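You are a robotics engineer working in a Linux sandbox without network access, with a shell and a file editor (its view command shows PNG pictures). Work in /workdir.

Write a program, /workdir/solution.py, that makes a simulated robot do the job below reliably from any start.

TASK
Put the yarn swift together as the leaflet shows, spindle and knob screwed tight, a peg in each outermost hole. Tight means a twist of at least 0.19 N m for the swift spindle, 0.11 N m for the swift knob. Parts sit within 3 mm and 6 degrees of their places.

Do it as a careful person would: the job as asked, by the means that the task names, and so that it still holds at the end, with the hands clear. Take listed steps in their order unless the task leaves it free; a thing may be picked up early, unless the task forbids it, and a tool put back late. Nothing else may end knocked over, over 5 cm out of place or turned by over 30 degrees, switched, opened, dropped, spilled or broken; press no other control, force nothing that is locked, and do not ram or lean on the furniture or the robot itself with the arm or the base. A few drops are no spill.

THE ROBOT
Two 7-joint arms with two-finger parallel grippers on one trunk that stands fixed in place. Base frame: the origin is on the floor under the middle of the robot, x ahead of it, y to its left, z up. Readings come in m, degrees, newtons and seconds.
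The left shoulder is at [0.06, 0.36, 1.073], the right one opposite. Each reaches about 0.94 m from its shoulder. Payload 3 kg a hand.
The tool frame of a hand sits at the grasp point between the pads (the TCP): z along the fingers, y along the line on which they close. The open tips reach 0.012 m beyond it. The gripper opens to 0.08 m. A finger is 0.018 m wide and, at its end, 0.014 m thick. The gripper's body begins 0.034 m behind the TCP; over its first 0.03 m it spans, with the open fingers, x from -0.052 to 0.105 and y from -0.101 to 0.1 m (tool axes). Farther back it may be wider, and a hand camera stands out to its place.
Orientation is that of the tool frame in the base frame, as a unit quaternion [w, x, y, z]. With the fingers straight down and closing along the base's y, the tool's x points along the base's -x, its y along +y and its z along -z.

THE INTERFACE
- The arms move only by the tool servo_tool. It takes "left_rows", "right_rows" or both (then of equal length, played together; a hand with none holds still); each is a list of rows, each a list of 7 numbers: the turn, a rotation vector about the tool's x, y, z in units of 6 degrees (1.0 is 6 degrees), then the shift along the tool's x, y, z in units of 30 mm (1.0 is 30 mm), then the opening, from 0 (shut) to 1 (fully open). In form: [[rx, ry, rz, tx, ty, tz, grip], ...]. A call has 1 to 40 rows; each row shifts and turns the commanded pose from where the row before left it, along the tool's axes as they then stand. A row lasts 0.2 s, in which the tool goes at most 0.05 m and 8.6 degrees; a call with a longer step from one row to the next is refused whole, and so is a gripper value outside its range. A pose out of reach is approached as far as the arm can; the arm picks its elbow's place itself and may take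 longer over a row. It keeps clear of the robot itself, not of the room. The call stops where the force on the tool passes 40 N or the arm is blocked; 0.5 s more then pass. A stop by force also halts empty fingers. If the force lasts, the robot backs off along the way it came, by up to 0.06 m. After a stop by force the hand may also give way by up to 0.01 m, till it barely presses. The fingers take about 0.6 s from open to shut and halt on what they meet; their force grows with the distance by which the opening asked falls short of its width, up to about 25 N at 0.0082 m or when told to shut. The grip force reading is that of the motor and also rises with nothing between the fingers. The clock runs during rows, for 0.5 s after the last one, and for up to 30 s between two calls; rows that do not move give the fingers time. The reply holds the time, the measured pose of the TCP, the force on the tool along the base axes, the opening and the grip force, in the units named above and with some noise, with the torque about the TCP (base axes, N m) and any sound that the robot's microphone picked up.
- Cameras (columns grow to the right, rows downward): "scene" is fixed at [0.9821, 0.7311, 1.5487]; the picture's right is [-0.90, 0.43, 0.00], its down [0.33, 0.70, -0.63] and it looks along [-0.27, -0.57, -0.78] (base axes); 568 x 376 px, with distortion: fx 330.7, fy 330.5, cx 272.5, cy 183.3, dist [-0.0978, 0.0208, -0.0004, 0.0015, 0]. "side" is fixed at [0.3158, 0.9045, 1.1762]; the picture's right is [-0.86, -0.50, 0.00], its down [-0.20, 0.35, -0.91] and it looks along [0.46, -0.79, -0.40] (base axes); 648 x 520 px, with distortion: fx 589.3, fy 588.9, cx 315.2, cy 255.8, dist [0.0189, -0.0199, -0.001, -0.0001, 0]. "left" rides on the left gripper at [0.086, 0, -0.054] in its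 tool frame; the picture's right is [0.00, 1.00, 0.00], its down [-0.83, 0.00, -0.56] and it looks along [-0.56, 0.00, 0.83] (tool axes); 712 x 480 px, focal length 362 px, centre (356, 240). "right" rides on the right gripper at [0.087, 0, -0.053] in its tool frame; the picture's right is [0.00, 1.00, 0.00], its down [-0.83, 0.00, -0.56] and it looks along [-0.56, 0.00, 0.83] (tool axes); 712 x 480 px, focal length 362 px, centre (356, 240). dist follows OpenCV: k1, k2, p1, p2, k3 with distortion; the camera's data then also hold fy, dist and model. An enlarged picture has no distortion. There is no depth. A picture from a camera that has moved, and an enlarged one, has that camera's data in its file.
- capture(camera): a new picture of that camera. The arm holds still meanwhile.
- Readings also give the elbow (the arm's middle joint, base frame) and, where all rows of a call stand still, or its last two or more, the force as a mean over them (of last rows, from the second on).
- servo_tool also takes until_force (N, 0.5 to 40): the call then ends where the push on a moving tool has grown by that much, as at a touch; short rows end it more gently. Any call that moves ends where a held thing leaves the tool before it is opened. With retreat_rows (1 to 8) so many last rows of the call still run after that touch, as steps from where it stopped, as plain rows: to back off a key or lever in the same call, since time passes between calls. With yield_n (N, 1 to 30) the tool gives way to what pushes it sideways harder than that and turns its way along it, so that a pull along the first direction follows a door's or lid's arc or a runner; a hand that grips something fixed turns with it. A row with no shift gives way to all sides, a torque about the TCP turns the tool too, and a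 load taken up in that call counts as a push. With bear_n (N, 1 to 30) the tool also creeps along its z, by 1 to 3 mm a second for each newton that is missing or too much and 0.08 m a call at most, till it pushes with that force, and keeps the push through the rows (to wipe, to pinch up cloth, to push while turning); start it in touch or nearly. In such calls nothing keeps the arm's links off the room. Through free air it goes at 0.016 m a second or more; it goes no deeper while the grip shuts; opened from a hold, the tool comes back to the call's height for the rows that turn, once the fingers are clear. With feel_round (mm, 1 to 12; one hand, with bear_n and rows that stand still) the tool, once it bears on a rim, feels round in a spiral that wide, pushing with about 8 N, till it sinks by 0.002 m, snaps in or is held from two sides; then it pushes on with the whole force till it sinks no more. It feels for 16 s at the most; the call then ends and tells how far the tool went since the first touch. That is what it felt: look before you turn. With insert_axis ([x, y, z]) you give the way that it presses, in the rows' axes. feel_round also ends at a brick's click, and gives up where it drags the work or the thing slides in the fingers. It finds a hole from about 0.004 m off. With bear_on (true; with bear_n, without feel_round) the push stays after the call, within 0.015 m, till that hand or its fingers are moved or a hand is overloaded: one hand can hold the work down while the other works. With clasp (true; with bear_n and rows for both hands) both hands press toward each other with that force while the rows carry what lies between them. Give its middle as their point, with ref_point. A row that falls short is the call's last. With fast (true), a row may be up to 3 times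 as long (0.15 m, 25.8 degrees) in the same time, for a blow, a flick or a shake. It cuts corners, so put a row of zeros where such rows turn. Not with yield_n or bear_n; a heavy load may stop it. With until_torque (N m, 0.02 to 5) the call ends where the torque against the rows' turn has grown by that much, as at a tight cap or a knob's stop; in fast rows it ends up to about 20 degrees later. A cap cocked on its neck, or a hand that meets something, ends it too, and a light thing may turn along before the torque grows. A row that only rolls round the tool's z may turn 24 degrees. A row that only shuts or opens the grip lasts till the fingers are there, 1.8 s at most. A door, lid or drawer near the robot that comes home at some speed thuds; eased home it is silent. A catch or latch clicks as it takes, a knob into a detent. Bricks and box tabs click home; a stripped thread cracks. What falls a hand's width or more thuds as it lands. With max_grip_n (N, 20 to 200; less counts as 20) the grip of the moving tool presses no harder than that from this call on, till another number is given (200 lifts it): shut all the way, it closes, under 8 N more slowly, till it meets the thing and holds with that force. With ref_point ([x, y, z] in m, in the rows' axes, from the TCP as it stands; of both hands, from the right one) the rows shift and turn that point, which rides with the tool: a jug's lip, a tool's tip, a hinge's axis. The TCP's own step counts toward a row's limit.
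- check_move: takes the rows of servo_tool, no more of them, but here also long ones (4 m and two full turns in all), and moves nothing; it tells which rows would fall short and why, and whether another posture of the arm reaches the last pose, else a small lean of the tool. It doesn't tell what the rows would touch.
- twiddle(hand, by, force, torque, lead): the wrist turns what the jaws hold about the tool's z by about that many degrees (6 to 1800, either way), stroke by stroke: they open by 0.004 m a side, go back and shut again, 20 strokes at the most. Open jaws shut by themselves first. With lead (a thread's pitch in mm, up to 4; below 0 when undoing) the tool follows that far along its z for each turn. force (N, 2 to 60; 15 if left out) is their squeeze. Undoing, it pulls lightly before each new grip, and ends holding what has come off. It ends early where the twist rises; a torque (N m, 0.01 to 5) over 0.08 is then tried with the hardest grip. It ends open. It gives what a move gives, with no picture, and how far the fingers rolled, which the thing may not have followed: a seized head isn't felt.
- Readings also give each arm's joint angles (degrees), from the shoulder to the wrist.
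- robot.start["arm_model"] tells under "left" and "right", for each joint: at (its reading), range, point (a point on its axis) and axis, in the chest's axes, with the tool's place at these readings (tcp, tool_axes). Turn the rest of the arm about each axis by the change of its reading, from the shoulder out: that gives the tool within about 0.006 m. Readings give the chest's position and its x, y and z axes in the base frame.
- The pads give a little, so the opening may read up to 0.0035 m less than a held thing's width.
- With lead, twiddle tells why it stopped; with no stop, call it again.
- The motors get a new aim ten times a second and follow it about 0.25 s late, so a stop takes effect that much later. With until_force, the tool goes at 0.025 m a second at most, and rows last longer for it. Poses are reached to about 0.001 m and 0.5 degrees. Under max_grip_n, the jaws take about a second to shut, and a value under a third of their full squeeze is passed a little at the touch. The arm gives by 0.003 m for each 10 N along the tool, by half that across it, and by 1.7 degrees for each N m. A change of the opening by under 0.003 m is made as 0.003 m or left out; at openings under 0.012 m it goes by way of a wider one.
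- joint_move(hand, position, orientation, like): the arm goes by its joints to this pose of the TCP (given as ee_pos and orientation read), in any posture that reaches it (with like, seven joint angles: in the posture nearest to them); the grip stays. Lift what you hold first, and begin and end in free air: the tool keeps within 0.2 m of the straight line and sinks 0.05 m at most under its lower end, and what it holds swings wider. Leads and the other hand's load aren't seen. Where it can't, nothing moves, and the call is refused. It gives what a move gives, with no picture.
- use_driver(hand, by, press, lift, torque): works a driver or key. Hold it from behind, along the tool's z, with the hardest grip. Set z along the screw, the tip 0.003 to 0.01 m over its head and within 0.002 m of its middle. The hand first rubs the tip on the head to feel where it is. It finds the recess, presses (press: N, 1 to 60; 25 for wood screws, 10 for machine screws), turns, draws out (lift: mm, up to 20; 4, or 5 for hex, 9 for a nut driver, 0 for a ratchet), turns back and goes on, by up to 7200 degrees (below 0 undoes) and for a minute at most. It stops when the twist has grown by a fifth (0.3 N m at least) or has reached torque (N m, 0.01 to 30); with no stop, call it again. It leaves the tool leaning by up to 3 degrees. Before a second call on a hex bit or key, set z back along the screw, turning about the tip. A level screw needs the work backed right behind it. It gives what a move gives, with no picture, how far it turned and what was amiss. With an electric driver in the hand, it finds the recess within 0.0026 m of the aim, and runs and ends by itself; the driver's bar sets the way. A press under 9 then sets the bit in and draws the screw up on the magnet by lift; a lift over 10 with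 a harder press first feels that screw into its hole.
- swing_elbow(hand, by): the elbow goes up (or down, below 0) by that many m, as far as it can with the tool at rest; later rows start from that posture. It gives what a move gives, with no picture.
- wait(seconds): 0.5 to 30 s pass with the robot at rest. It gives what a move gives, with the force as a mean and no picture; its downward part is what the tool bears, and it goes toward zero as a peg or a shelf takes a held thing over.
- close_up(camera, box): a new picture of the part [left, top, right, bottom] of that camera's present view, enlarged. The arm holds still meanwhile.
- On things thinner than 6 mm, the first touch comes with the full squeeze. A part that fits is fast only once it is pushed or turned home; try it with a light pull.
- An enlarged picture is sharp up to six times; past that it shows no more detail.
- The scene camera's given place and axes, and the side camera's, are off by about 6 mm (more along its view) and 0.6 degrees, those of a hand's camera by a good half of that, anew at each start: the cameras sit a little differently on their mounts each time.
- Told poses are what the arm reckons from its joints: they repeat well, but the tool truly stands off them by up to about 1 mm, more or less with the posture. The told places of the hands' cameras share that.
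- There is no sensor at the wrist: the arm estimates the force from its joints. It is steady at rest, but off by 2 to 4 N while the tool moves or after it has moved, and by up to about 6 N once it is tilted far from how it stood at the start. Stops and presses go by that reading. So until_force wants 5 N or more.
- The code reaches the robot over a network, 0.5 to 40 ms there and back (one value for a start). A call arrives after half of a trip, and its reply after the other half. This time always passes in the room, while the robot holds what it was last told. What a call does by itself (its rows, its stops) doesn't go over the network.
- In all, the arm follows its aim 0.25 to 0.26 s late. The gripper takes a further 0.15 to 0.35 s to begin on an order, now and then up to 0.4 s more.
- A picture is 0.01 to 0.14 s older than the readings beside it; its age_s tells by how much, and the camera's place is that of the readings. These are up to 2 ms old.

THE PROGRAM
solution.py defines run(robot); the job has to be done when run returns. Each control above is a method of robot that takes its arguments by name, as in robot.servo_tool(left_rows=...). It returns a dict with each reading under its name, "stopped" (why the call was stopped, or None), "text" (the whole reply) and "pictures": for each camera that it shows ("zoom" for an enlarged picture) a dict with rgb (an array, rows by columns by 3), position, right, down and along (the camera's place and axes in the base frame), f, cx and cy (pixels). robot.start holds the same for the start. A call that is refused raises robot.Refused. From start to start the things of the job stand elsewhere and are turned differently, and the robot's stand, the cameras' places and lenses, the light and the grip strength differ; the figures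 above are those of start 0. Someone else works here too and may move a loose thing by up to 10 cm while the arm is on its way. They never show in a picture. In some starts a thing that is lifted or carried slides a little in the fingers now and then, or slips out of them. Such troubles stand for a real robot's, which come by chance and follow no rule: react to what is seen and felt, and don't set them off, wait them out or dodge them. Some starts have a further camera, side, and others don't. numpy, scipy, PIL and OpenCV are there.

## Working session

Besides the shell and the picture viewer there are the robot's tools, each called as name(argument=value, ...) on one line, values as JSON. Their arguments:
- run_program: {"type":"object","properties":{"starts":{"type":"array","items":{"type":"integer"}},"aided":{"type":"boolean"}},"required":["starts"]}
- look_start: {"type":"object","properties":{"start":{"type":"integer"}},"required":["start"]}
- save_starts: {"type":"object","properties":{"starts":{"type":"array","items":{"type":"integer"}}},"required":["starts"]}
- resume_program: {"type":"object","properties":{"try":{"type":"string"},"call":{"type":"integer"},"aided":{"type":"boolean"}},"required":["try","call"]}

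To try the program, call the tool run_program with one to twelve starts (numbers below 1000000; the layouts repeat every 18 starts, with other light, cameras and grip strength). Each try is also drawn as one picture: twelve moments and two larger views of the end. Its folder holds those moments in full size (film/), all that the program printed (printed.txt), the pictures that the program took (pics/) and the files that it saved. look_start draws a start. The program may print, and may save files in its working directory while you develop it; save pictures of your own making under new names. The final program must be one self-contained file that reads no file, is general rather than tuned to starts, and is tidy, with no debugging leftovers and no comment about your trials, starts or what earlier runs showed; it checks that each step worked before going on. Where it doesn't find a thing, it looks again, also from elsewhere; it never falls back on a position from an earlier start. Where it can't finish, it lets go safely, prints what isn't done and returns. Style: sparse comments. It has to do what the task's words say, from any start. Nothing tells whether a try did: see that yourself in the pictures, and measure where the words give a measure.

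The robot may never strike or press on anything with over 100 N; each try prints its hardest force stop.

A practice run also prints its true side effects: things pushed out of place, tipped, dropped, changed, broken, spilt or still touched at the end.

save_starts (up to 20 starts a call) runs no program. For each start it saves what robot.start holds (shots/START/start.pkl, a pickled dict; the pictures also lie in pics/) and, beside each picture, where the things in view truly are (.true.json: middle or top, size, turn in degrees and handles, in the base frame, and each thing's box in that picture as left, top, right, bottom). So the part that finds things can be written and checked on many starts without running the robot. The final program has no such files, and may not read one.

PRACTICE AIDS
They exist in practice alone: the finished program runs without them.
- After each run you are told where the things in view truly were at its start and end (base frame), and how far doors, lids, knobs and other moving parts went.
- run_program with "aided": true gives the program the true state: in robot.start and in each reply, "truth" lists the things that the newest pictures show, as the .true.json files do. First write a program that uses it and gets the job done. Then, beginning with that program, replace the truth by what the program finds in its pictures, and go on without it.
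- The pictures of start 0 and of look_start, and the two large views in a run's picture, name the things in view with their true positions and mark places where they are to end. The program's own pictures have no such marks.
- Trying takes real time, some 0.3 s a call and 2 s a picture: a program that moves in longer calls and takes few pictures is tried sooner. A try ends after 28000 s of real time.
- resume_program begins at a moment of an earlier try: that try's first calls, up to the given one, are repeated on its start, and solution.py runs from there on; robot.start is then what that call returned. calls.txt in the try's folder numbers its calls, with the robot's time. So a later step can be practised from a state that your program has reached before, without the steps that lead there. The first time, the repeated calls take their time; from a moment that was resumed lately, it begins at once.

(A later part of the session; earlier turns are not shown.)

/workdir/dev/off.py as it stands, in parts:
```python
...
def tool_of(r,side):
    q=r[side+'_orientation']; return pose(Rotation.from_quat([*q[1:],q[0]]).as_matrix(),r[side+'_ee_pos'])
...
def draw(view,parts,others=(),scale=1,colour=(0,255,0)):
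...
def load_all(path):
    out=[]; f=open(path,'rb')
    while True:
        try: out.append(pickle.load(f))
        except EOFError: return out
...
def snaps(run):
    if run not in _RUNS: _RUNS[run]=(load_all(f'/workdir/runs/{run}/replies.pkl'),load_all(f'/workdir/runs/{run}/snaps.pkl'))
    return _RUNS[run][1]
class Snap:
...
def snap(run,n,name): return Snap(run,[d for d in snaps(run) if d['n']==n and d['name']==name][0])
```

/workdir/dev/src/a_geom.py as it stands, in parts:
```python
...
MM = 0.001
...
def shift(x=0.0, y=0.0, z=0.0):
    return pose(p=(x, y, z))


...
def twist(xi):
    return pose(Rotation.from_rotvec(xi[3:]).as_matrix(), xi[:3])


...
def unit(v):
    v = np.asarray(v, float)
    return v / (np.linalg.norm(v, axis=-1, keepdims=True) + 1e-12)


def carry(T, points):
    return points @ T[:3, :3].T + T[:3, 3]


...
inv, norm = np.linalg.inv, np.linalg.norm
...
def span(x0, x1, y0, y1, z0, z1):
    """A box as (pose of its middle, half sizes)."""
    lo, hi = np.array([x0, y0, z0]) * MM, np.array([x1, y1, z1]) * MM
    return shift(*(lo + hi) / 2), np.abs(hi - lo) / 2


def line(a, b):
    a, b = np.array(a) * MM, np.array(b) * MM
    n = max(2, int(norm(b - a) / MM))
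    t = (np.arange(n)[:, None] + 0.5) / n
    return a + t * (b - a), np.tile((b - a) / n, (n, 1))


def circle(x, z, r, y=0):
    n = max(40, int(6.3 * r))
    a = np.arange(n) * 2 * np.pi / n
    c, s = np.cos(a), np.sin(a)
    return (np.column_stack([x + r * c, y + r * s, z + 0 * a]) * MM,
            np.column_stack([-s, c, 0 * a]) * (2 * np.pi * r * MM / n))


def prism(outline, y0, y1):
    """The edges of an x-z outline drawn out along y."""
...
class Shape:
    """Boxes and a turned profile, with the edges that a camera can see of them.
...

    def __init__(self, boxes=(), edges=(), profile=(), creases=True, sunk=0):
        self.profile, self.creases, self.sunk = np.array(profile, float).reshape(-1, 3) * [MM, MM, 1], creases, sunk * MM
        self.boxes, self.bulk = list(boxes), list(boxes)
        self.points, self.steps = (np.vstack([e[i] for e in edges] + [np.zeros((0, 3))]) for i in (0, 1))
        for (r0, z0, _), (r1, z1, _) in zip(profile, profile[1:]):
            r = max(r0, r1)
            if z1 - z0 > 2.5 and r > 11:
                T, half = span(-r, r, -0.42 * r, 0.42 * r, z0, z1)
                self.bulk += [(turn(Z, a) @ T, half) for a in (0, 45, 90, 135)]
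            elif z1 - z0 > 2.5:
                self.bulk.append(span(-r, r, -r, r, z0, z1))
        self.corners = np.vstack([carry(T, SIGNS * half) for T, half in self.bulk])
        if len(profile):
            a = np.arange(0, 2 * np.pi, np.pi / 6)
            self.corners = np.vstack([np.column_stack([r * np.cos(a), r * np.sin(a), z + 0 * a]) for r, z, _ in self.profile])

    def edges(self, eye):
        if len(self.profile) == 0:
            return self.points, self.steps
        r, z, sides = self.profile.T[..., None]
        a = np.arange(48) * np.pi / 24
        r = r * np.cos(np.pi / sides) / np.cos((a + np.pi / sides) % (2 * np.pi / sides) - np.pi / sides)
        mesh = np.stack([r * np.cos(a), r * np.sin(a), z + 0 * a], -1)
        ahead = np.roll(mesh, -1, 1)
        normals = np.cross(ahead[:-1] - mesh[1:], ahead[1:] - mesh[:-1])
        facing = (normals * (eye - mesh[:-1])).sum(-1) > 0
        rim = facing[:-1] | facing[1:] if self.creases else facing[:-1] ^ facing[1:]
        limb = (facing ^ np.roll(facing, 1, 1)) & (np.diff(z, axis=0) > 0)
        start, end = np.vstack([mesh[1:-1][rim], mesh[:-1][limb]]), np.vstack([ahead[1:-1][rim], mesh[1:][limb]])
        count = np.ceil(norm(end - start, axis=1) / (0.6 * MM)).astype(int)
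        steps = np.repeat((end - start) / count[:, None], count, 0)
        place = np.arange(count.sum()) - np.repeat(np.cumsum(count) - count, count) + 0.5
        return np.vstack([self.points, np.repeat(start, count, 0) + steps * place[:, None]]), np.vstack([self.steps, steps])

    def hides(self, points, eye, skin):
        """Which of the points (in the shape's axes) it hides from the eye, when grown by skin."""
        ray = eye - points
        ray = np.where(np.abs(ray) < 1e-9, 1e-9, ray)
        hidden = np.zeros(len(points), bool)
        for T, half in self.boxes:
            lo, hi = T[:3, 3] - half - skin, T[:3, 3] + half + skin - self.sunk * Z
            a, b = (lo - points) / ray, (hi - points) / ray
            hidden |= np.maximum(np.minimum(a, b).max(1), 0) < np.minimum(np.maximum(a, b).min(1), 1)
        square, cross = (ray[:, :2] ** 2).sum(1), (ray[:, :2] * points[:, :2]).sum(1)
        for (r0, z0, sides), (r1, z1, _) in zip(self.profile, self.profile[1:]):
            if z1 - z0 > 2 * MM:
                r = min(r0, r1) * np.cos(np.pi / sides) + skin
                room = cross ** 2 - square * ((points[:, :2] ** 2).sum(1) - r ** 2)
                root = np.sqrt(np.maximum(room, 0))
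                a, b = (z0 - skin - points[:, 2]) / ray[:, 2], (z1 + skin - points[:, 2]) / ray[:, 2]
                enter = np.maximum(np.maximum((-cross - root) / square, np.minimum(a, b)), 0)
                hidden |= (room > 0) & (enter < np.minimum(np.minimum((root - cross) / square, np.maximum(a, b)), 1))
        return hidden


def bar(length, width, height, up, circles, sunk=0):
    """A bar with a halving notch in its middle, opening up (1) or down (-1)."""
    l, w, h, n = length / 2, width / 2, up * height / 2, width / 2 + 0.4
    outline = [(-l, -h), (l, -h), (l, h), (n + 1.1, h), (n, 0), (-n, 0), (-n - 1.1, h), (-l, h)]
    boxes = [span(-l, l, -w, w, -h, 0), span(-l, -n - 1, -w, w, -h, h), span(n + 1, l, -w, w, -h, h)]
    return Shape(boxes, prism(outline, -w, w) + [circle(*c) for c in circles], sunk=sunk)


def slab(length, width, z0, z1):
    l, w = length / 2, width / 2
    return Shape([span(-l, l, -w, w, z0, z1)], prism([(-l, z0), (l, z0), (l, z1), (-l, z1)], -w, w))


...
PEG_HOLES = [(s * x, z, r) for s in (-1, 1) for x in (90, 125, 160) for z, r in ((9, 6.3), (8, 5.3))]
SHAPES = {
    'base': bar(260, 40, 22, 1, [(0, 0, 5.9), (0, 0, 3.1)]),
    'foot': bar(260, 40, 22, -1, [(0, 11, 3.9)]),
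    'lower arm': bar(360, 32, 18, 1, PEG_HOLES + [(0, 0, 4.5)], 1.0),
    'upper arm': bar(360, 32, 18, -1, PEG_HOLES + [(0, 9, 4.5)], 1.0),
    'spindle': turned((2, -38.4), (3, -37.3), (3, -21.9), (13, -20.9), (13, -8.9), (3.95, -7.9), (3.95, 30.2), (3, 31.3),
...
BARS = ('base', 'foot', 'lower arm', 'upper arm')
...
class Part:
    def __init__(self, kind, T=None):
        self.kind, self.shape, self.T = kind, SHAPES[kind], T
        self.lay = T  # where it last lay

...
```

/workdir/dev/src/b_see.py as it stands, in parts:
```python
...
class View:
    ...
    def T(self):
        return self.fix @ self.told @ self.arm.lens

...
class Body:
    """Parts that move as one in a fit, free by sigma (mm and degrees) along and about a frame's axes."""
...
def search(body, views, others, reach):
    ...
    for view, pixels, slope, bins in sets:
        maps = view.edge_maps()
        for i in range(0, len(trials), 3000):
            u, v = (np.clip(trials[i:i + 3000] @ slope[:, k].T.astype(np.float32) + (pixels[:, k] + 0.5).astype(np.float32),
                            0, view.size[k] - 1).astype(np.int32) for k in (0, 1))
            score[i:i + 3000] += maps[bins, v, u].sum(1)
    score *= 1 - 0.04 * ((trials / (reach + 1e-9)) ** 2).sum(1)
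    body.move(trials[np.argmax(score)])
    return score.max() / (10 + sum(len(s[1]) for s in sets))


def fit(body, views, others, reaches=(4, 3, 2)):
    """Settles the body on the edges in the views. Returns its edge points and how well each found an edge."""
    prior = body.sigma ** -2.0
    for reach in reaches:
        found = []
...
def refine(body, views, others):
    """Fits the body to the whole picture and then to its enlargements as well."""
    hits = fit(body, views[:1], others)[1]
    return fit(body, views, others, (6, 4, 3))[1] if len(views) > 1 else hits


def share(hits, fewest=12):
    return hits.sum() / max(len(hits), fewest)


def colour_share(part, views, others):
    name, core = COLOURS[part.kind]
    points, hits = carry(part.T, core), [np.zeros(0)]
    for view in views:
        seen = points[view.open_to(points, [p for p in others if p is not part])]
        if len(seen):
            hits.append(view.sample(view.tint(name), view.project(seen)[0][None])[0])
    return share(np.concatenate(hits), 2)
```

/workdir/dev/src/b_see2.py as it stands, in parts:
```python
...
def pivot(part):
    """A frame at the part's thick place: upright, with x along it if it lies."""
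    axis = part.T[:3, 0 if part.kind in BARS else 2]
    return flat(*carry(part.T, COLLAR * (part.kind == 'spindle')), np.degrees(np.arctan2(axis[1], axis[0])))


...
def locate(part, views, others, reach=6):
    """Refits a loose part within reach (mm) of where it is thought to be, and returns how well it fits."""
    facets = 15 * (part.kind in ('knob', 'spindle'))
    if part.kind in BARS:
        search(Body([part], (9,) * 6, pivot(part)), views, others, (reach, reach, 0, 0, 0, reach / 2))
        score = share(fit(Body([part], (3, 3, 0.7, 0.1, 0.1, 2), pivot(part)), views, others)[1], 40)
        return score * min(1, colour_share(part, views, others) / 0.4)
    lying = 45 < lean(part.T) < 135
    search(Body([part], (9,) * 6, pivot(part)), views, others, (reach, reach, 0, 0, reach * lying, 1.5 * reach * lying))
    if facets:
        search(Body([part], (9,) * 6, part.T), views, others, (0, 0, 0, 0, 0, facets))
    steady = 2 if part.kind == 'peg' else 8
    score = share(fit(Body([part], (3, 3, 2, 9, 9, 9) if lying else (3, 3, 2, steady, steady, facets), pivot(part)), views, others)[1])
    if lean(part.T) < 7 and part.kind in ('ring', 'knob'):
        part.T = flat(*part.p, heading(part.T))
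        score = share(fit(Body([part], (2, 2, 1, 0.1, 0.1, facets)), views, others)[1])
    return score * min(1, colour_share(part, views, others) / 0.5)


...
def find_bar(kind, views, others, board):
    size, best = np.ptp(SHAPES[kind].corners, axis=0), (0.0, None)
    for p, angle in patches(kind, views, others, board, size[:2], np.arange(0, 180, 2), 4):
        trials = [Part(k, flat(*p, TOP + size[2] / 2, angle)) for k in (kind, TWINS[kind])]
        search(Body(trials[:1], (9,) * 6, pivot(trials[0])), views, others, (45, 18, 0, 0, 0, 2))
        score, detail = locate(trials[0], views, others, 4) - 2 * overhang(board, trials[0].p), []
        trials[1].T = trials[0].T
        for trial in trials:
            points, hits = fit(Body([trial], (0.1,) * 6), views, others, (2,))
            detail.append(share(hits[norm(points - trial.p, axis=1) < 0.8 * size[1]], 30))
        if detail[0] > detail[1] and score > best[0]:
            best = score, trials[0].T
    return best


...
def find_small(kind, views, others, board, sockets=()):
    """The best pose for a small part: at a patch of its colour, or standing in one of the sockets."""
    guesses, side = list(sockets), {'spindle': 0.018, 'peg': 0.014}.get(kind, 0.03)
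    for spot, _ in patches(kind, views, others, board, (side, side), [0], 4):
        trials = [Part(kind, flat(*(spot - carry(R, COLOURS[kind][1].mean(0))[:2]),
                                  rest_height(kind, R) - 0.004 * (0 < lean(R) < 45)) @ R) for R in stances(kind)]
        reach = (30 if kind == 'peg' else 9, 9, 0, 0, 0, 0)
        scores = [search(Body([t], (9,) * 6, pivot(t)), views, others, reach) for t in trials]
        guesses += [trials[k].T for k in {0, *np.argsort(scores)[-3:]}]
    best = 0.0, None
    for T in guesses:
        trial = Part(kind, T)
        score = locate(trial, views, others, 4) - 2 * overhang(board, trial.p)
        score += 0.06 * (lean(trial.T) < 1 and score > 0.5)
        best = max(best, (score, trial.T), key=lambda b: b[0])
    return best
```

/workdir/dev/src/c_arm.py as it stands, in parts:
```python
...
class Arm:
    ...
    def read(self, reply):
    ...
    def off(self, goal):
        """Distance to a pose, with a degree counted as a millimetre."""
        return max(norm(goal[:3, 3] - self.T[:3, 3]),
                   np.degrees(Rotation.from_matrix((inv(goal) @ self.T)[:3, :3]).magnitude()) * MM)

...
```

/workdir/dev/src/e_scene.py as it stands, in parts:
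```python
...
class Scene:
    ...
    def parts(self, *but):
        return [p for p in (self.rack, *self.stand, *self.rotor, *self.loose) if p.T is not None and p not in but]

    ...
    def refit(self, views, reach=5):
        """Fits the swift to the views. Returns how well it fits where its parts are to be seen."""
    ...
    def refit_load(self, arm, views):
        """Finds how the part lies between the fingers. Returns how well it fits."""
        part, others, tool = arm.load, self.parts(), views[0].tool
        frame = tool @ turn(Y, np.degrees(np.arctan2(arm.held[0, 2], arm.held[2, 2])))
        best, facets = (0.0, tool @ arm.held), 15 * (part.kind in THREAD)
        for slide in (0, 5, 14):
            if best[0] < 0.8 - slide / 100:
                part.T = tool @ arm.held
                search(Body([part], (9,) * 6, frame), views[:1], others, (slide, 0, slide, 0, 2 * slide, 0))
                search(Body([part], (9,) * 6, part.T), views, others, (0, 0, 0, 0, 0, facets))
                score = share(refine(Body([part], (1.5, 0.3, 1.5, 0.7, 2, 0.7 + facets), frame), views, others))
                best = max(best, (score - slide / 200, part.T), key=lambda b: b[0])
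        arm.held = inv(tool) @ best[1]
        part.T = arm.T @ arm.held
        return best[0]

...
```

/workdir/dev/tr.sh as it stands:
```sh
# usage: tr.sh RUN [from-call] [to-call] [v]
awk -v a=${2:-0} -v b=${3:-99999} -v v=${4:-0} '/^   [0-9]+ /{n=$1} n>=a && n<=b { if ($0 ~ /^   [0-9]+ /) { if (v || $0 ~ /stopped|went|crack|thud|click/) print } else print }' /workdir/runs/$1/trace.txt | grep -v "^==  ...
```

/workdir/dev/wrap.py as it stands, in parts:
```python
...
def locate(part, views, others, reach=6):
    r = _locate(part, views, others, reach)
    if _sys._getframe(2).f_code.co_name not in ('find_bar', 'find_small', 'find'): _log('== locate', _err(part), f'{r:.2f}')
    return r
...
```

View /workdir/view/s.png

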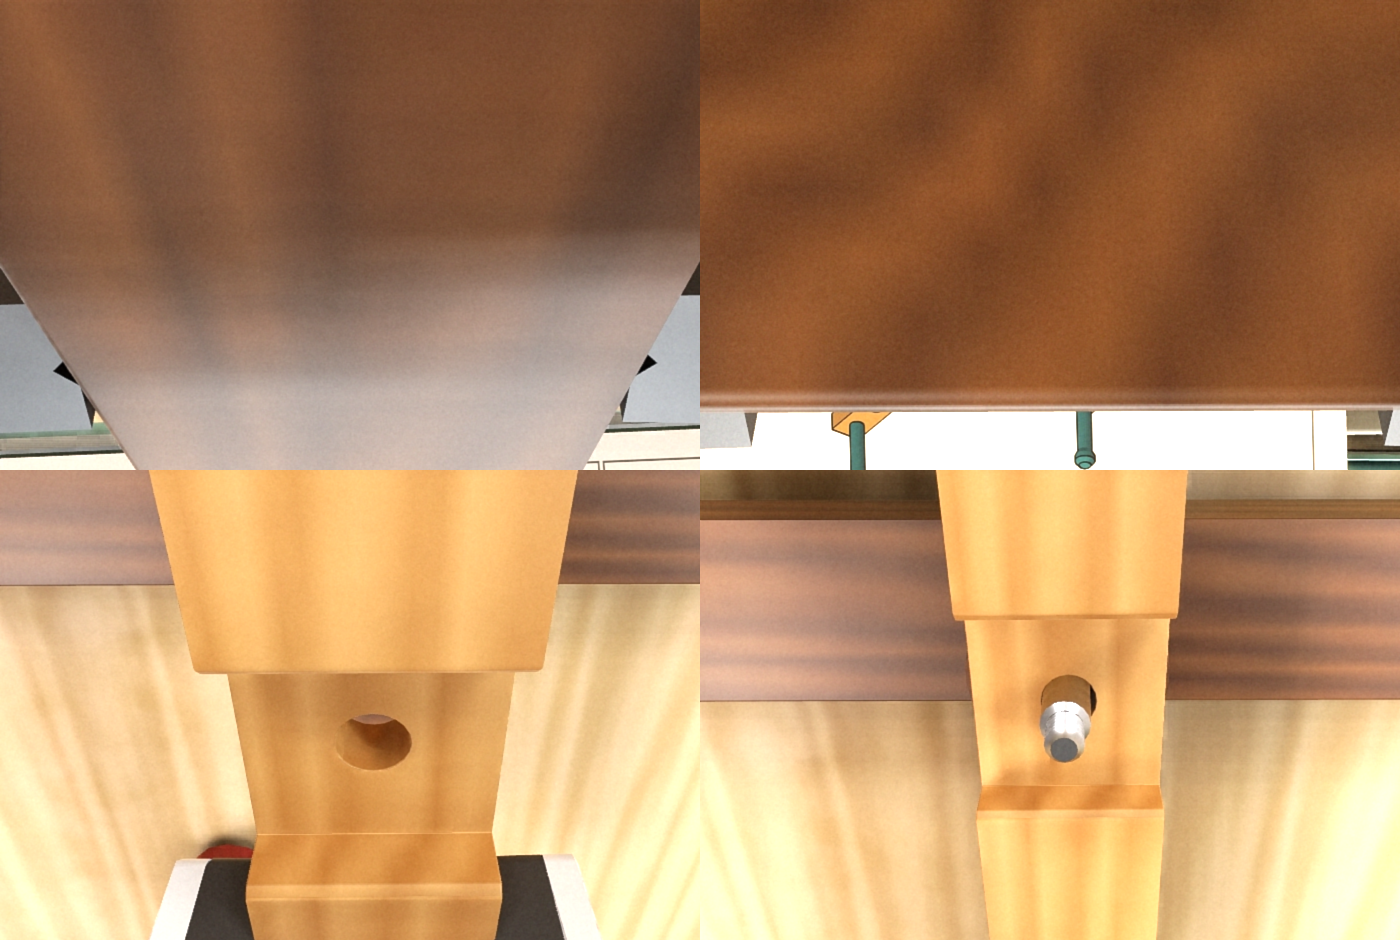

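```bash
cd /workdir; python3 - <<'EOF'
p='dev/src/a_geom.py'; s=open(p).read()
s=s.replace('''    def __init__(self, boxes=(), edges=(), profile=(), creases=True, sunk=0):
        self.profile, self.creases, self.sunk = np.array(profile, float).reshape(-1, 3) * [MM, MM, 1], creases, sunk * MM
''','''    def __init__(self, boxes=(), edges=(), profile=(), creases=True, sunk=0, rounding=0):
        self.profile, self.creases = np.array(profile, float).reshape(-1, 3) * [MM, MM, 1], creases
        self.sunk, self.rounding = sunk * MM, rounding * MM
''')
s=s.replace('''        if len(self.profile) == 0:
            return self.points, self.steps
''','''        if len(self.profile) == 0:
            side = np.sign(self.points) * (np.abs(self.points) > self.corners.max(0) - 1e-6)
            side *= np.abs(side).sum(1, keepdims=True) == 2
            limb = unit(np.cross(self.steps, eye - self.points))
            facing = (limb * side).sum(1, keepdims=True)
            outward = np.where(np.abs(facing) > 1, limb * np.sign(facing), unit(side))
            return self.points + self.rounding * (outward - side), self.steps
''')
s=s.replace('''            lo, hi = T[:3, 3] - half - skin, T[:3, 3] + half + skin - self.sunk * Z
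''','''            half = half + skin - 0.3 * self.rounding
            lo, hi = T[:3, 3] - half, T[:3, 3] + half - self.sunk * Z
''')
s=s.replace("[circle(*c) for c in circles], sunk=sunk)","[circle(*c) for c in circles], sunk=sunk, rounding=1.2)")
s=s.replace("[(0, 11, 3.9)]","[(0, 11, 4.1)]")
open(p,'w').write(s)
EOF
cat > dev/t19.py <<'EOF'
exec(open('/workdir/dev/off.py').read())
C=[('024_start0',n) for n in (31,48,75,80,100)]+[('024_start7',n) for n in (31,48,76,117,170,192,209,221,240)]+[('024_start16',n) for n in (47,64,77,82)]
for rho in (0,0.8,1.2,1.6,2.2):
    for k in BARS: SHAPES[k].rounding=rho*MM
    o=[];sc=[]
    for run,n in C:
        s=snap(run,n,'refit')
        if s.scene.loose[0].kind not in('foot','lower arm'): s.scene.loose[0].T=None if n not in (75,80,100,76,77,82,192) else s.scene.loose[0].T
        sc.append(s.scene.refit(s.views)); o.append(s.scene.base.p[2]*1000-740)
    h=[];hs=[]
    for run,n in (('024_start0',31),('024_start7',31),('024_start16',47),('024_start7',221),('024_start7',226)):
        s=snap(run,n,'refit_load'); hs.append(s.scene.refit_load(s.arm,s.views)); h.append((s.arm.held@s.arm.grasp.T)[2,3]*1000)
    print(rho,np.round(o,1),'%.3f'%np.mean(sc),np.round(h,1),np.round(hs,2))
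EOF
python3 dev/t19.py
```

```text
0 [-0.6 -0.5 -1.6 -1.7 -1.6 -0.6 -0.6 -0.8 -1.1 -1.1 -1.2 -1.1 -0.8 -1.4 -0.1  0.1 -2.  -2.4] 0.876 [-0.9 -0.4  2.2  0.1  0.1] [0.95 0.89 0.85 0.74 0.78]
0.8 [-0.4 -0.  -0.5 -0.4 -0.3 -0.2 -0.1 -0.   0.2 -0.1 -0.5 -0.1 -0.1 -0.3  0.1  0.5 -1.  -1.3] 0.876 [-1.2 -0.9  1.8 -0.2 -0.2] [0.86 0.87 0.78 0.65 0.71]
1.2 [-0.3  0.  -0.1  0.1  0.3 -0.   0.2  0.4  0.8 -0.4 -0.2  0.4  0.2  0.2  0.2  0.6 -0.6 -0.7] 0.863 [-1.4 -1.2  1.6 -0.4 -0.3] [0.84 0.87 0.73 0.59 0.63]
1.6 [-0.1  0.2  0.4  0.7  0.8  0.2  0.3  0.9  1.4  0.2  0.1  0.6  0.6  0.8  0.3  0.7  0.  -0.2] 0.841 [-1.5 -1.5  1.5 -0.5 -0.3] [0.8  0.84 0.72 0.56 0.62]
2.2 [0.1 0.4 1.7 1.8 1.6 0.5 0.5 1.9 2.4 1.  0.6 1.2 0.9 0.7 0.5 1.  1.  0.4] 0.786 [-1.9 -1.9  1.2 -0.6 -0. ] [0.67 0.88 0.76 0.52 0.57]
```

```bash
cd /workdir; sed -i 's/rounding=1.2/rounding=1/' dev/src/a_geom.py; cat > dev/t20.py <<'EOF'
exec(open('/workdir/dev/off.py').read())
ims=[]
for a in sys.argv[1:]:
    run,n,name=a.split(':'); s=snap(run,int(n),name)
    if name=='refit_load':
        print(s.scene.refit_load(s.arm,s.views),s.scene.refit(s.views)); s.part.T=s.views[0].tool@s.arm.held; ps=[s.part]+s.scene.stand+s.scene.rotor
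    elif name=='locate': print(locate(s.part,s.views,s.scene.parts())); ps=[s.part]
    else: print(s.scene.refit(s.views)); ps=s.scene.stand+s.scene.rotor
    ims+=[draw(v,ps,s.scene.parts(),1) for v in s.views]
while len(ims)%2: ims.append(ims[0]*0)
cv2.imwrite('view/s.png',np.vstack([np.hstack([i[:470,:700] for i in ims[k:k+2]]) for k in range(0,len(ims),2)]))
EOF
python3 dev/t20.py 024_start7:226:refit_load 024_start7:197:refit_load
```

```text
0.66318583 0.94133794
0.8522477 0.75520563
```

View /workdir/view/s.png

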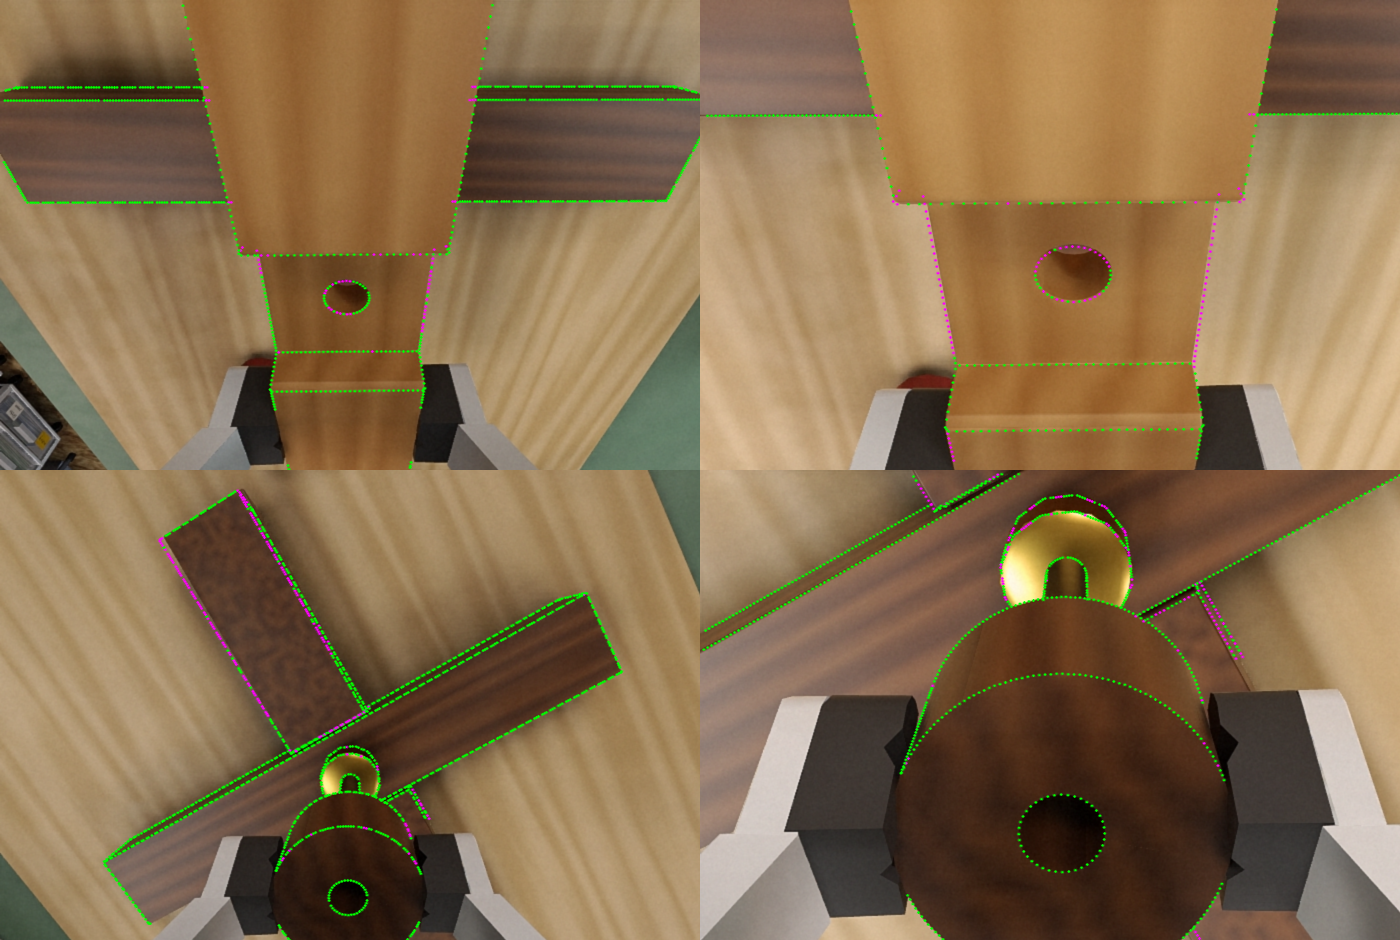

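```bash
cd /workdir; cat > dev/t21.py <<'EOF'
exec(open('/workdir/dev/off.py').read())
def bar2(length,width,height,up,circles,sunk,floor,n0,ch,rho):
    l,w,h,n=length/2,width/2,up*height/2,width/2+n0; f=-up*floor
    outline=[(-l,-h),(l,-h),(l,h),(n+ch,h),(n,f),(-n,f),(-n-ch,h),(-l,h)]
    boxes=[span(-l,l,-w,w,-h,f),span(-l,-n-ch,-w,w,-h,h),span(n+ch,l,-w,w,-h,h)]
    return Shape(boxes,prism(outline,-w,w)+[circle(*c) for c in circles],sunk=sunk,rounding=rho)
def ev(floor,n0,ch,rho,r):
    sh=bar2(360,32,18,1,PEG_HOLES+[(0,-floor,r)],0.0,floor,n0,ch,rho); o=[];h=[]
    for n in (221,226,235):
        s=snap('024_start7',n,'refit_load'); s.part.shape=sh; o.append(s.scene.refit_load(s.arm,s.views)); h.append((s.arm.held@s.arm.grasp.T)[[0,2],3]*1000)
    return np.mean(o),np.mean(h,0)
p=[0.2,0.4,1.1,1,4.5]
for i,vals in ((0,(0,0.2,0.4,0.7,1)),(3,(0,0.4,0.7,1)),(1,(0,0.2,0.4,0.6)),(2,(0.7,1.1,1.5,2)),(4,(4.3,4.4,4.5,4.6)),(0,(0,0.2,0.4,0.7)),(3,(0,0.4,0.7,1))):
    R=[]
    for v in vals: q=list(p); q[i]=v; R.append(ev(*q))
    print(i,[(v,round(float(r[0]),2),r[1].round(1).tolist()) for v,r in zip(vals,R)]); p[i]=vals[int(np.argmax([r[0] for r in R]))]
print(p)
EOF
python3 dev/t21.py
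```

```text
0 [(0, 0.64, [-0.0, -0.4]), (0.2, 0.74, [-0.1, -0.3]), (0.4, 0.78, [-0.2, -0.3]), (0.7, 0.79, [-0.2, -0.5]), (1, 0.72, [-0.2, -0.8])]
3 [(0, 0.81, [-0.7, -0.3]), (0.4, 0.81, [-0.5, -0.4]), (0.7, 0.8, [-0.3, -0.4]), (1, 0.79, [-0.2, -0.5])]
1 [(0, 0.76, [-0.3, -1.0]), (0.2, 0.8, [-0.5, -0.7]), (0.4, 0.81, [-0.7, -0.3]), (0.6, 0.79, [-0.8, -0.0])]
2 [(0.7, 0.77, [-0.3, -0.9]), (1.1, 0.81, [-0.7, -0.3]), (1.5, 0.71, [-0.9, -0.0]), (2, 0.65, [-1.2, -0.0])]
4 [(4.3, 0.77, [-0.6, -0.3]), (4.4, 0.79, [-0.6, -0.3]), (4.5, 0.81, [-0.7, -0.3]), (4.6, 0.82, [-0.7, -0.3])]
0 [(0, 0.77, [-0.7, 0.1]), (0.2, 0.8, [-0.7, 0.0]), (0.4, 0.83, [-0.7, -0.1]), (0.7, 0.82, [-0.7, -0.3])]
3 [(0, 0.83, [-0.7, -0.1]), (0.4, 0.83, [-0.5, -0.1]), (0.7, 0.83, [-0.3, -0.2]), (1, 0.8, [-0.2, -0.3])]
[0.4, 0.4, 1.1, 0.4, 4.6]
```

```bash
cd /workdir; W=200 sh dev/tr.sh 024_start7 141 180 1 | grep -v "^== \(refit\|misfit\)\|capture\|close_u" | sed -E 's/ q\[[^]]*\]//'; python3 - <<'EOF'
exec(open('dev/off.py').read())
for d in snaps('024_start7'):
    if 88<=d['n']<=209 and d['name']=='refit': print(d['n'],[(t['name'][6:],t['centre'][2],t['yaw']) for t in d['truth'] if t['name'] in('swift spindle','swift base')],end='; ')
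print([t for t in snaps('024_start7')[20]['truth'] if t['name']=='swift spindle'])
EOF
```

```text
== gauge left spindle[754.1 170.1 773.7] h146.5 l0.3 err[-0.9 0.1 -0.3] -> (0.0002573 0.0009616 0.135)
 142 L2 p[753.8,170.0,784.9] F[1.0,-1.4,-0.6] M[0.08,0.29,-0.11] w19.5/0.1 t236.1 | 
 143 L2 p[754.1,171.0,783.7] F[1.0,-1.0,-0.7] M[0.03,0.22,-0.03] w19.5/0.0 t237.1 | 
 144 L2 p[754.5,169.3,784.8] F[1.2,-0.3,-0.8] M[-0.05,0.32,-0.04] w19.5/0.1 t238.0 | 
 145 L2 p[754.5,169.3,784.8] F[1.2,-1.1,-0.8] M[0.01,0.33,-0.04] w7.5/31.5 t239.3 | 
 146 L3 p[754.5,169.2,784.8] F[-0.5,-0.6,3.1] M[0.01,0.33,-0.03] w7.5/31.0 t240.5 | 
 147 L35 p[755.3,169.6,784.0] F[-0.2,-1.1,3.8] M[0.23,0.16,-0.06] w7.5/31.0 t248.4 until_torque=0.3 | 
 148 L2 p[755.2,169.6,782.8] F[-0.2,-0.7,0.0] M[0.17,0.06,0.01] w19.5/0.0 t249.7 | 
 149 L1 p[754.0,170.8,784.1] F[0.1,-0.1,1.6] M[0.14,0.12,-0.04] w19.5/0.0 t250.5 | 
 150 L14 p[754.3,171.0,783.8] F[0.8,1.2,0.6] M[-0.08,0.18,0.08] w19.5/0.0 t253.8 | 
 151 L1 p[754.2,170.9,783.6] F[0.9,1.2,1.2] M[-0.1,0.2,0.11] w19.5/0.0 t254.5 | 
== gauge left spindle[754.2 170.1 772.4] h137.7 l0.3 err[-0.8 0.1 -0.6] -> (0.0003713 0.0001237 0.03879)
 154 L2 p[754.1,170.4,783.7] F[0.6,1.7,1.4] M[-0.16,0.15,0.12] w19.5/0.1 t256.1 | 
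 155 L2 p[754.8,169.7,782.7] F[1.1,1.4,1.5] M[-0.16,0.24,0.16] w19.5/0.1 t257.1 | 
 156 L2 p[753.9,170.2,783.0] F[0.1,0.9,0.7] M[-0.02,0.12,0.09] w19.5/0.0 t258.0 | 
 157 L2 p[753.9,170.1,782.9] F[0.6,-0.2,0.7] M[0.02,0.12,0.03] w7.5/30.9 t259.3 | 
 158 L3 p[754.0,170.1,782.9] F[0.4,0.2,3.1] M[0.02,0.15,0.05] w7.5/30.9 t260.5 | 
 159 L35 p[753.5,170.0,782.4] F[-0.4,-1.9,4.1] M[0.01,0.16,0.0] w7.5/31.4 t269.2 until_torque=0.3 | 
 160 L2 p[754.0,170.5,781.2] F[1.2,-0.7,1.8] M[0.08,0.29,0.03] w19.5/0.1 t270.6 | 
 161 L1 p[754.0,170.3,782.9] F[1.1,0.5,0.8] M[-0.03,0.23,-0.02] w19.5/0.0 t271.3 | 
 162 L15 p[754.2,171.1,782.7] F[0.7,0.1,0.9] M[0.04,0.16,-0.07] w19.5/0.1 t274.8 | 
 163 L1 p[754.0,170.7,782.7] F[0.5,0.6,1.2] M[-0.03,0.15,-0.09] w19.5/0.0 t275.5 | 
== gauge left spindle[753.6 170.1 772.5] h156.5 l0.5 err[-0.4 0.1 -0.5] -> (0.0008386 0.0001185 0.1295)
 166 L4 p[754.0,169.7,836.7] F[0.8,0.1,-1.0] M[0.08,0.28,-0.03] w19.5/0.1 t277.4 | 
>> tighten [166 t277.4] spindle[753.6 170.1 772.5] h156.5 l0.5 err[-0.4 0.1 -0.5]
 167 L12 p[753.0,171.6,824.5] F[1.8,0.1,1.7] M[0.06,0.32,-0.1] w37.7/0.1 t280.6 | 
 168 L1 p[752.9,171.6,824.4] F[1.7,0.2,1.8] M[0.07,0.34,-0.12] w37.7/0.0 t281.3 | 
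== gauge left spindle[753.3 169.6 772.8] h156.6 l0.3 err[-0.7 -0.4 -0.2] -> (0.0009264 0.000641 0.6531)
 171 L2 p[751.8,171.2,797.9] F[2.1,-0.4,0.6] M[0.0,0.31,0.05] w37.7/0.1 t282.9 | 
 172 L6 p[750.7,171.8,776.1] F[0.8,0.3,-0.1] M[-0.1,0.2,0.12] w37.7/0.0 t284.6 until_force=8 | 
 173 L2 p[750.4,171.5,768.8] F[-0.1,-0.1,0.1] M[-0.05,0.13,0.13] w37.7/0.1 t285.6 until_force=8 | 
 174 L2 p[750.4,171.7,769.0] F[-0.2,-0.4,0.4] M[0.02,0.04,0.16] w25.0/30.9 t286.9 | 
 175 L3 p[750.5,171.7,769.0] F[-3.8,-0.2,9.7] M[0.03,0.08,0.18] w25.0/30.8 t288.0 | 
 176 L25 p[753.1,171.2,766.7] F[-3.2,1.9,7.9] M[0.03,0.3,0.42] w25.2/31.5 t294.0 until_torque=0.45 | 
 177 L2 p[753.0,171.3,766.7] F[0.8,0.9,0.6] M[0.02,0.28,0.16] w38.2/0.0 t295.7 | 
 178 L4 p[752.7,171.4,818.8] F[-0.2,-0.1,-1.1] M[0.05,0.14,-0.15] w38.2/0.1 t297.1 | 
 179 L1 p[752.7,171.5,818.5] F[-0.2,0.0,-1.3] M[0.03,0.14,-0.16] w38.2/0.0 t297.8 | 
>> step [180 t297.8] 
>> fetch [180 t297.8] ring[555.7 253.2 738.9] h180.0 l29.8 err[0.7 0.2 1.9] 
== route ring[555.7 253.2 738.9] h180.0 l29.8 err[0.7 0.2 1.9] False -> left c4.4 grip[0.4 0. 6.9] t25 roll0 seat=True
88 [('spindle', 0.777, 89.0), ('base', 0.74, -90.0)]; 96 [('spindle', 0.777, 169.0), ('base', 0.74, -90.0)]; 108 [('spindle', 0.776, -110.0), ('base', 0.74, -90.0)]; 117 [('spindle', 0.775, -30.0), ('base', 0.74, -90.0)]; 129 [('spindle', 0.774, 50.0), ('base', 0.74, -91.0)]; 141 [('spindle', 0.774, 132.0), ('base', 0.74, -91.0)]; 153 [('spindle', 0.773, -148.0), ('base', 0.74, -91.0)]; 165 [('spindle', 0.773, 82.0), ('base', 0.74, -92.0)]; 170 [('spindle', 0.773, 82.0), ('base', 0.74, -92.0)]; 180 [('spindle', 0.773, 67.0), ('base', 0.74, -92.0)]; 192 [('spindle', 0.773, 67.0), ('base', 0.74, -92.0)]; 197 [('spindle', 0.773, 67.0), ('base', 0.74, -92.0)]; 204 [('spindle',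 0.773, 67.0), ('base', 0.74, -92.0)]; 209 [('spindle', 0.773, 67.0), ('base', 0.74, -92.0)]; [{'name': 'swift spindle', 'centre': [0.754, 0.169, 0.774], 'size': [0.026, 0.026, 0.077], 'yaw': 50.0, 'tilt': 0, 'foot_top_z': [0.736, 0.813]}]
```

```bash
cd /workdir; cat > dev/t22.py <<'EOF'
exec(open('/workdir/dev/off.py').read())
D=[]
for run in sys.argv[1:]:
    R=load_all(f'runs/{run}/replies.pkl'); last={k:tool_of(R[0],k) for k in('left','right')}; prev={k:np.zeros(3) for k in last}
    for name,kw,r in R[1:]:
        for side in last:
            if side+'_ee_pos' not in r: continue
            T=tool_of(r,side); rows=kw.get(side+'_rows')
            if rows:
                C=last[side]
                for row in rows: C=C@twist(np.r_[np.array(row[3:6])*0.03,np.radians(np.array(row[:3])*6)])
                cmd,got=(C[:3,3]-last[side][:3,3])*1000,(T[:3,3]-last[side][:3,3])*1000
                if not r['stopped'] and 'bear_n' not in kw and abs(r[side+'_wrist_force'][2])<2.5: D.append(np.r_[cmd,got,prev[side],len(rows)])
                prev[side]=got-cmd
            last[side]=T
D=np.array(D); n=norm(D[:,:3],axis=1)
for lo,hi in ((-1,0.01),(0.01,1.5),(1.5,5),(5,30),(30,900)):
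    d=D[(n>lo)&(n<=hi)]; e=d[:,3:6]-d[:,:3]; o=f'{lo}-{hi} n={len(d)} rms{np.sqrt((e**2).mean(0)).round(2)}'
    for k in range(3):
        A=np.column_stack([d[:,k]*(abs(d[:,k])<3),d[:,6+k]]); c=np.linalg.lstsq(A,e[:,k],rcond=None)[0]; o+=f' {"xyz"[k]}{c.round(2)}'
    print(o)
EOF
python3 dev/t22.py 024_start7 024_start0 024_start16
```

```text
-1-0.01 n=127 rms[0.24 0.26 0.36] x[ 0.   -0.16] y[ 0.   -0.07] z[ 0.   -0.04]
0.01-1.5 n=33 rms[0.46 0.52 0.83] x[ 0.14 -0.32] y[-0.08 -0.62] z[-0.36 -0.04]
1.5-5 n=48 rms[0.32 0.44 0.55] x[-0.12 -0.33] y[-0.03 -0.48] z[-0.06 -0.51]
5-30 n=62 rms[2.11 3.41 6.04] x[0.11 1.01] y[0.34 0.9 ] z[1.23 0.94]
30-900 n=78 rms[0.7  1.59 1.94] x[-0.07 -0.18] y[0.04 0.1 ] z[ 0.   -0.26]
```

```bash
cd /workdir; python3 - <<'EOF'
def sub(p,*pairs):
    p='dev/src/'+p; s=open(p).read()
    for a,b in pairs:
        assert s.count(a)==1,(p,a,s.count(a))
        s=s.replace(a,b)
    open(p,'w').write(s)
def between(p,a,b):
    s=open('dev/src/'+p).read(); return s[s.index(a):s.index(b)] if b else s[s.index(a):]
sub('a_geom.py',(between('a_geom.py','    l, w, h, n = length','def slab'),'''    l, w, h, n, floor = length / 2, width / 2, up * height / 2, width / 2 + 0.4, -0.4 * up
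    outline = [(-l, -h), (l, -h), (l, h), (n + 1.1, h), (n, floor), (-n, floor), (-n - 1.1, h), (-l, h)]
    boxes = [span(-l, l, -w, w, -h, floor), span(-l, -n - 1, -w, w, -h, h), span(n + 1, l, -w, w, -h, h)]
    return Shape(boxes, prism(outline, -w, w) + [circle(*c) for c in circles], sunk=sunk, rounding=0.9)


'''),("[(0, 0, 5.9), (0, 0, 3.1)]","[(0, -0.4, 5.9), (0, -0.4, 3.1)]"),("[(0, 0, 4.5)], 1.0","[(0, -0.4, 4.6)], 0.8"),("[(0, 9, 4.5)], 1.0","[(0, 9, 4.6)], 0.8"))
sub('b_see.py',('''    hits = fit(body, views[:1], others)[1]
    return fit(body, views, others, (6, 4, 3))[1] if len(views) > 1 else hits
''','''    found = fit(body, views[:1], others)
    return fit(body, views, others, (6, 4, 3)) if len(views) > 1 else found
'''),('''def colour_share(''','''def agreement(part, points, hits):
    """How well a part's edges were found. A bar must match crosswise too, or it could lie anywhere along its line."""
    if part.kind not in BARS:
        return share(hits)
    crosswise = np.abs(carry(inv(part.T), points)[:, 1]) < part.shape.corners[:, 1].max() - 2 * MM
    return min(share(hits, 40), share(hits[crosswise]) + 0.2)


def colour_share('''))
sub('b_see2.py',('''        score = share(fit(Body([part], (3, 3, 0.7, 0.1, 0.1, 2), pivot(part)), views, others)[1], 40)
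        return score * min(1, colour_share(part, views, others) / 0.4)
''','''        return agreement(part, *fit(Body([part], (3, 3, 0.7, 0.1, 0.1, 2), pivot(part)), views, others))
'''),('''    return score * min(1, colour_share(part, views, others) / 0.5)
''','''    return score


def recognise(part, views, others, reach):
    """Like locate, but the colour has to be right as well."""
    return locate(part, views, others, reach) * min(1, colour_share(part, views, others) / 0.4)
'''),("score, detail = locate(trials[0], views, others, 4)","score, detail = recognise(trials[0], views, others, 4)"),("score = locate(trial, views, others, 4) - 2","score = recognise(trial, views, others, 4) - 2"))
sub('e_scene.py',("score = share(refine(Body([part], (1.5, 0.3, 1.5, 0.7, 2, 0.7 + facets), frame), views, others))","score = agreement(part, *refine(Body([part], (1.5, 0.3, 1.5, 0.7, 2, 0.7 + facets), frame), views, others))"))
EOF
cat > dev/t23.py <<'EOF'
exec(open('/workdir/dev/off.py').read())
for run in sys.argv[1:]:
    for d in snaps(run):
        if d['part'] is None or d['parts'][d['part']][0] not in BARS: continue
        o=[]
        for dx in (0,0.03,-0.022):
            s=Snap(run,d); p=s.part
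            if d['name']=='locate': p.T=p.T@shift(dx); o.append(locate(p,s.views,s.scene.parts()))
            else: s.arm.held=s.arm.held@shift(dx); o.append(s.scene.refit_load(s.arm,s.views))
        print(run[4:],d['n'],d['name'],p.kind,np.round(o,2))
EOF
python3 dev/t23.py 024_start0 024_start7 024_start16
```

```text
start0 22 locate foot [0.89 0.31 0.59]
start0 31 refit_load foot [0.86 0.67 0.63]
start0 36 refit_load foot [0.83 0.79 0.67]
start0 43 refit_load foot [0.77 0.66 0.64]
start7 22 locate foot [0.92 0.28 0.4 ]
start7 31 refit_load foot [0.87 0.37 0.25]
start7 36 refit_load foot [0.86 0.39 0.26]
start7 43 refit_load foot [0.89 0.37 0.24]
start7 212 locate lower arm [0.94 0.6  0.32]
start7 221 refit_load lower arm [0.83 0.46 0.31]
start7 226 refit_load lower arm [0.84 0.45 0.22]
start7 235 refit_load lower arm [0.76 0.3  0.24]
start7 243 locate upper arm [0.94 0.77 0.39]
start7 267 locate upper arm [0.94 0.78 0.38]
start16 38 locate foot [0.9  0.45 0.45]
start16 47 refit_load foot [0.76 0.54 0.65]
start16 52 refit_load foot [0.86 0.6  0.53]
start16 59 refit_load foot [0.92 0.72 0.71]
```

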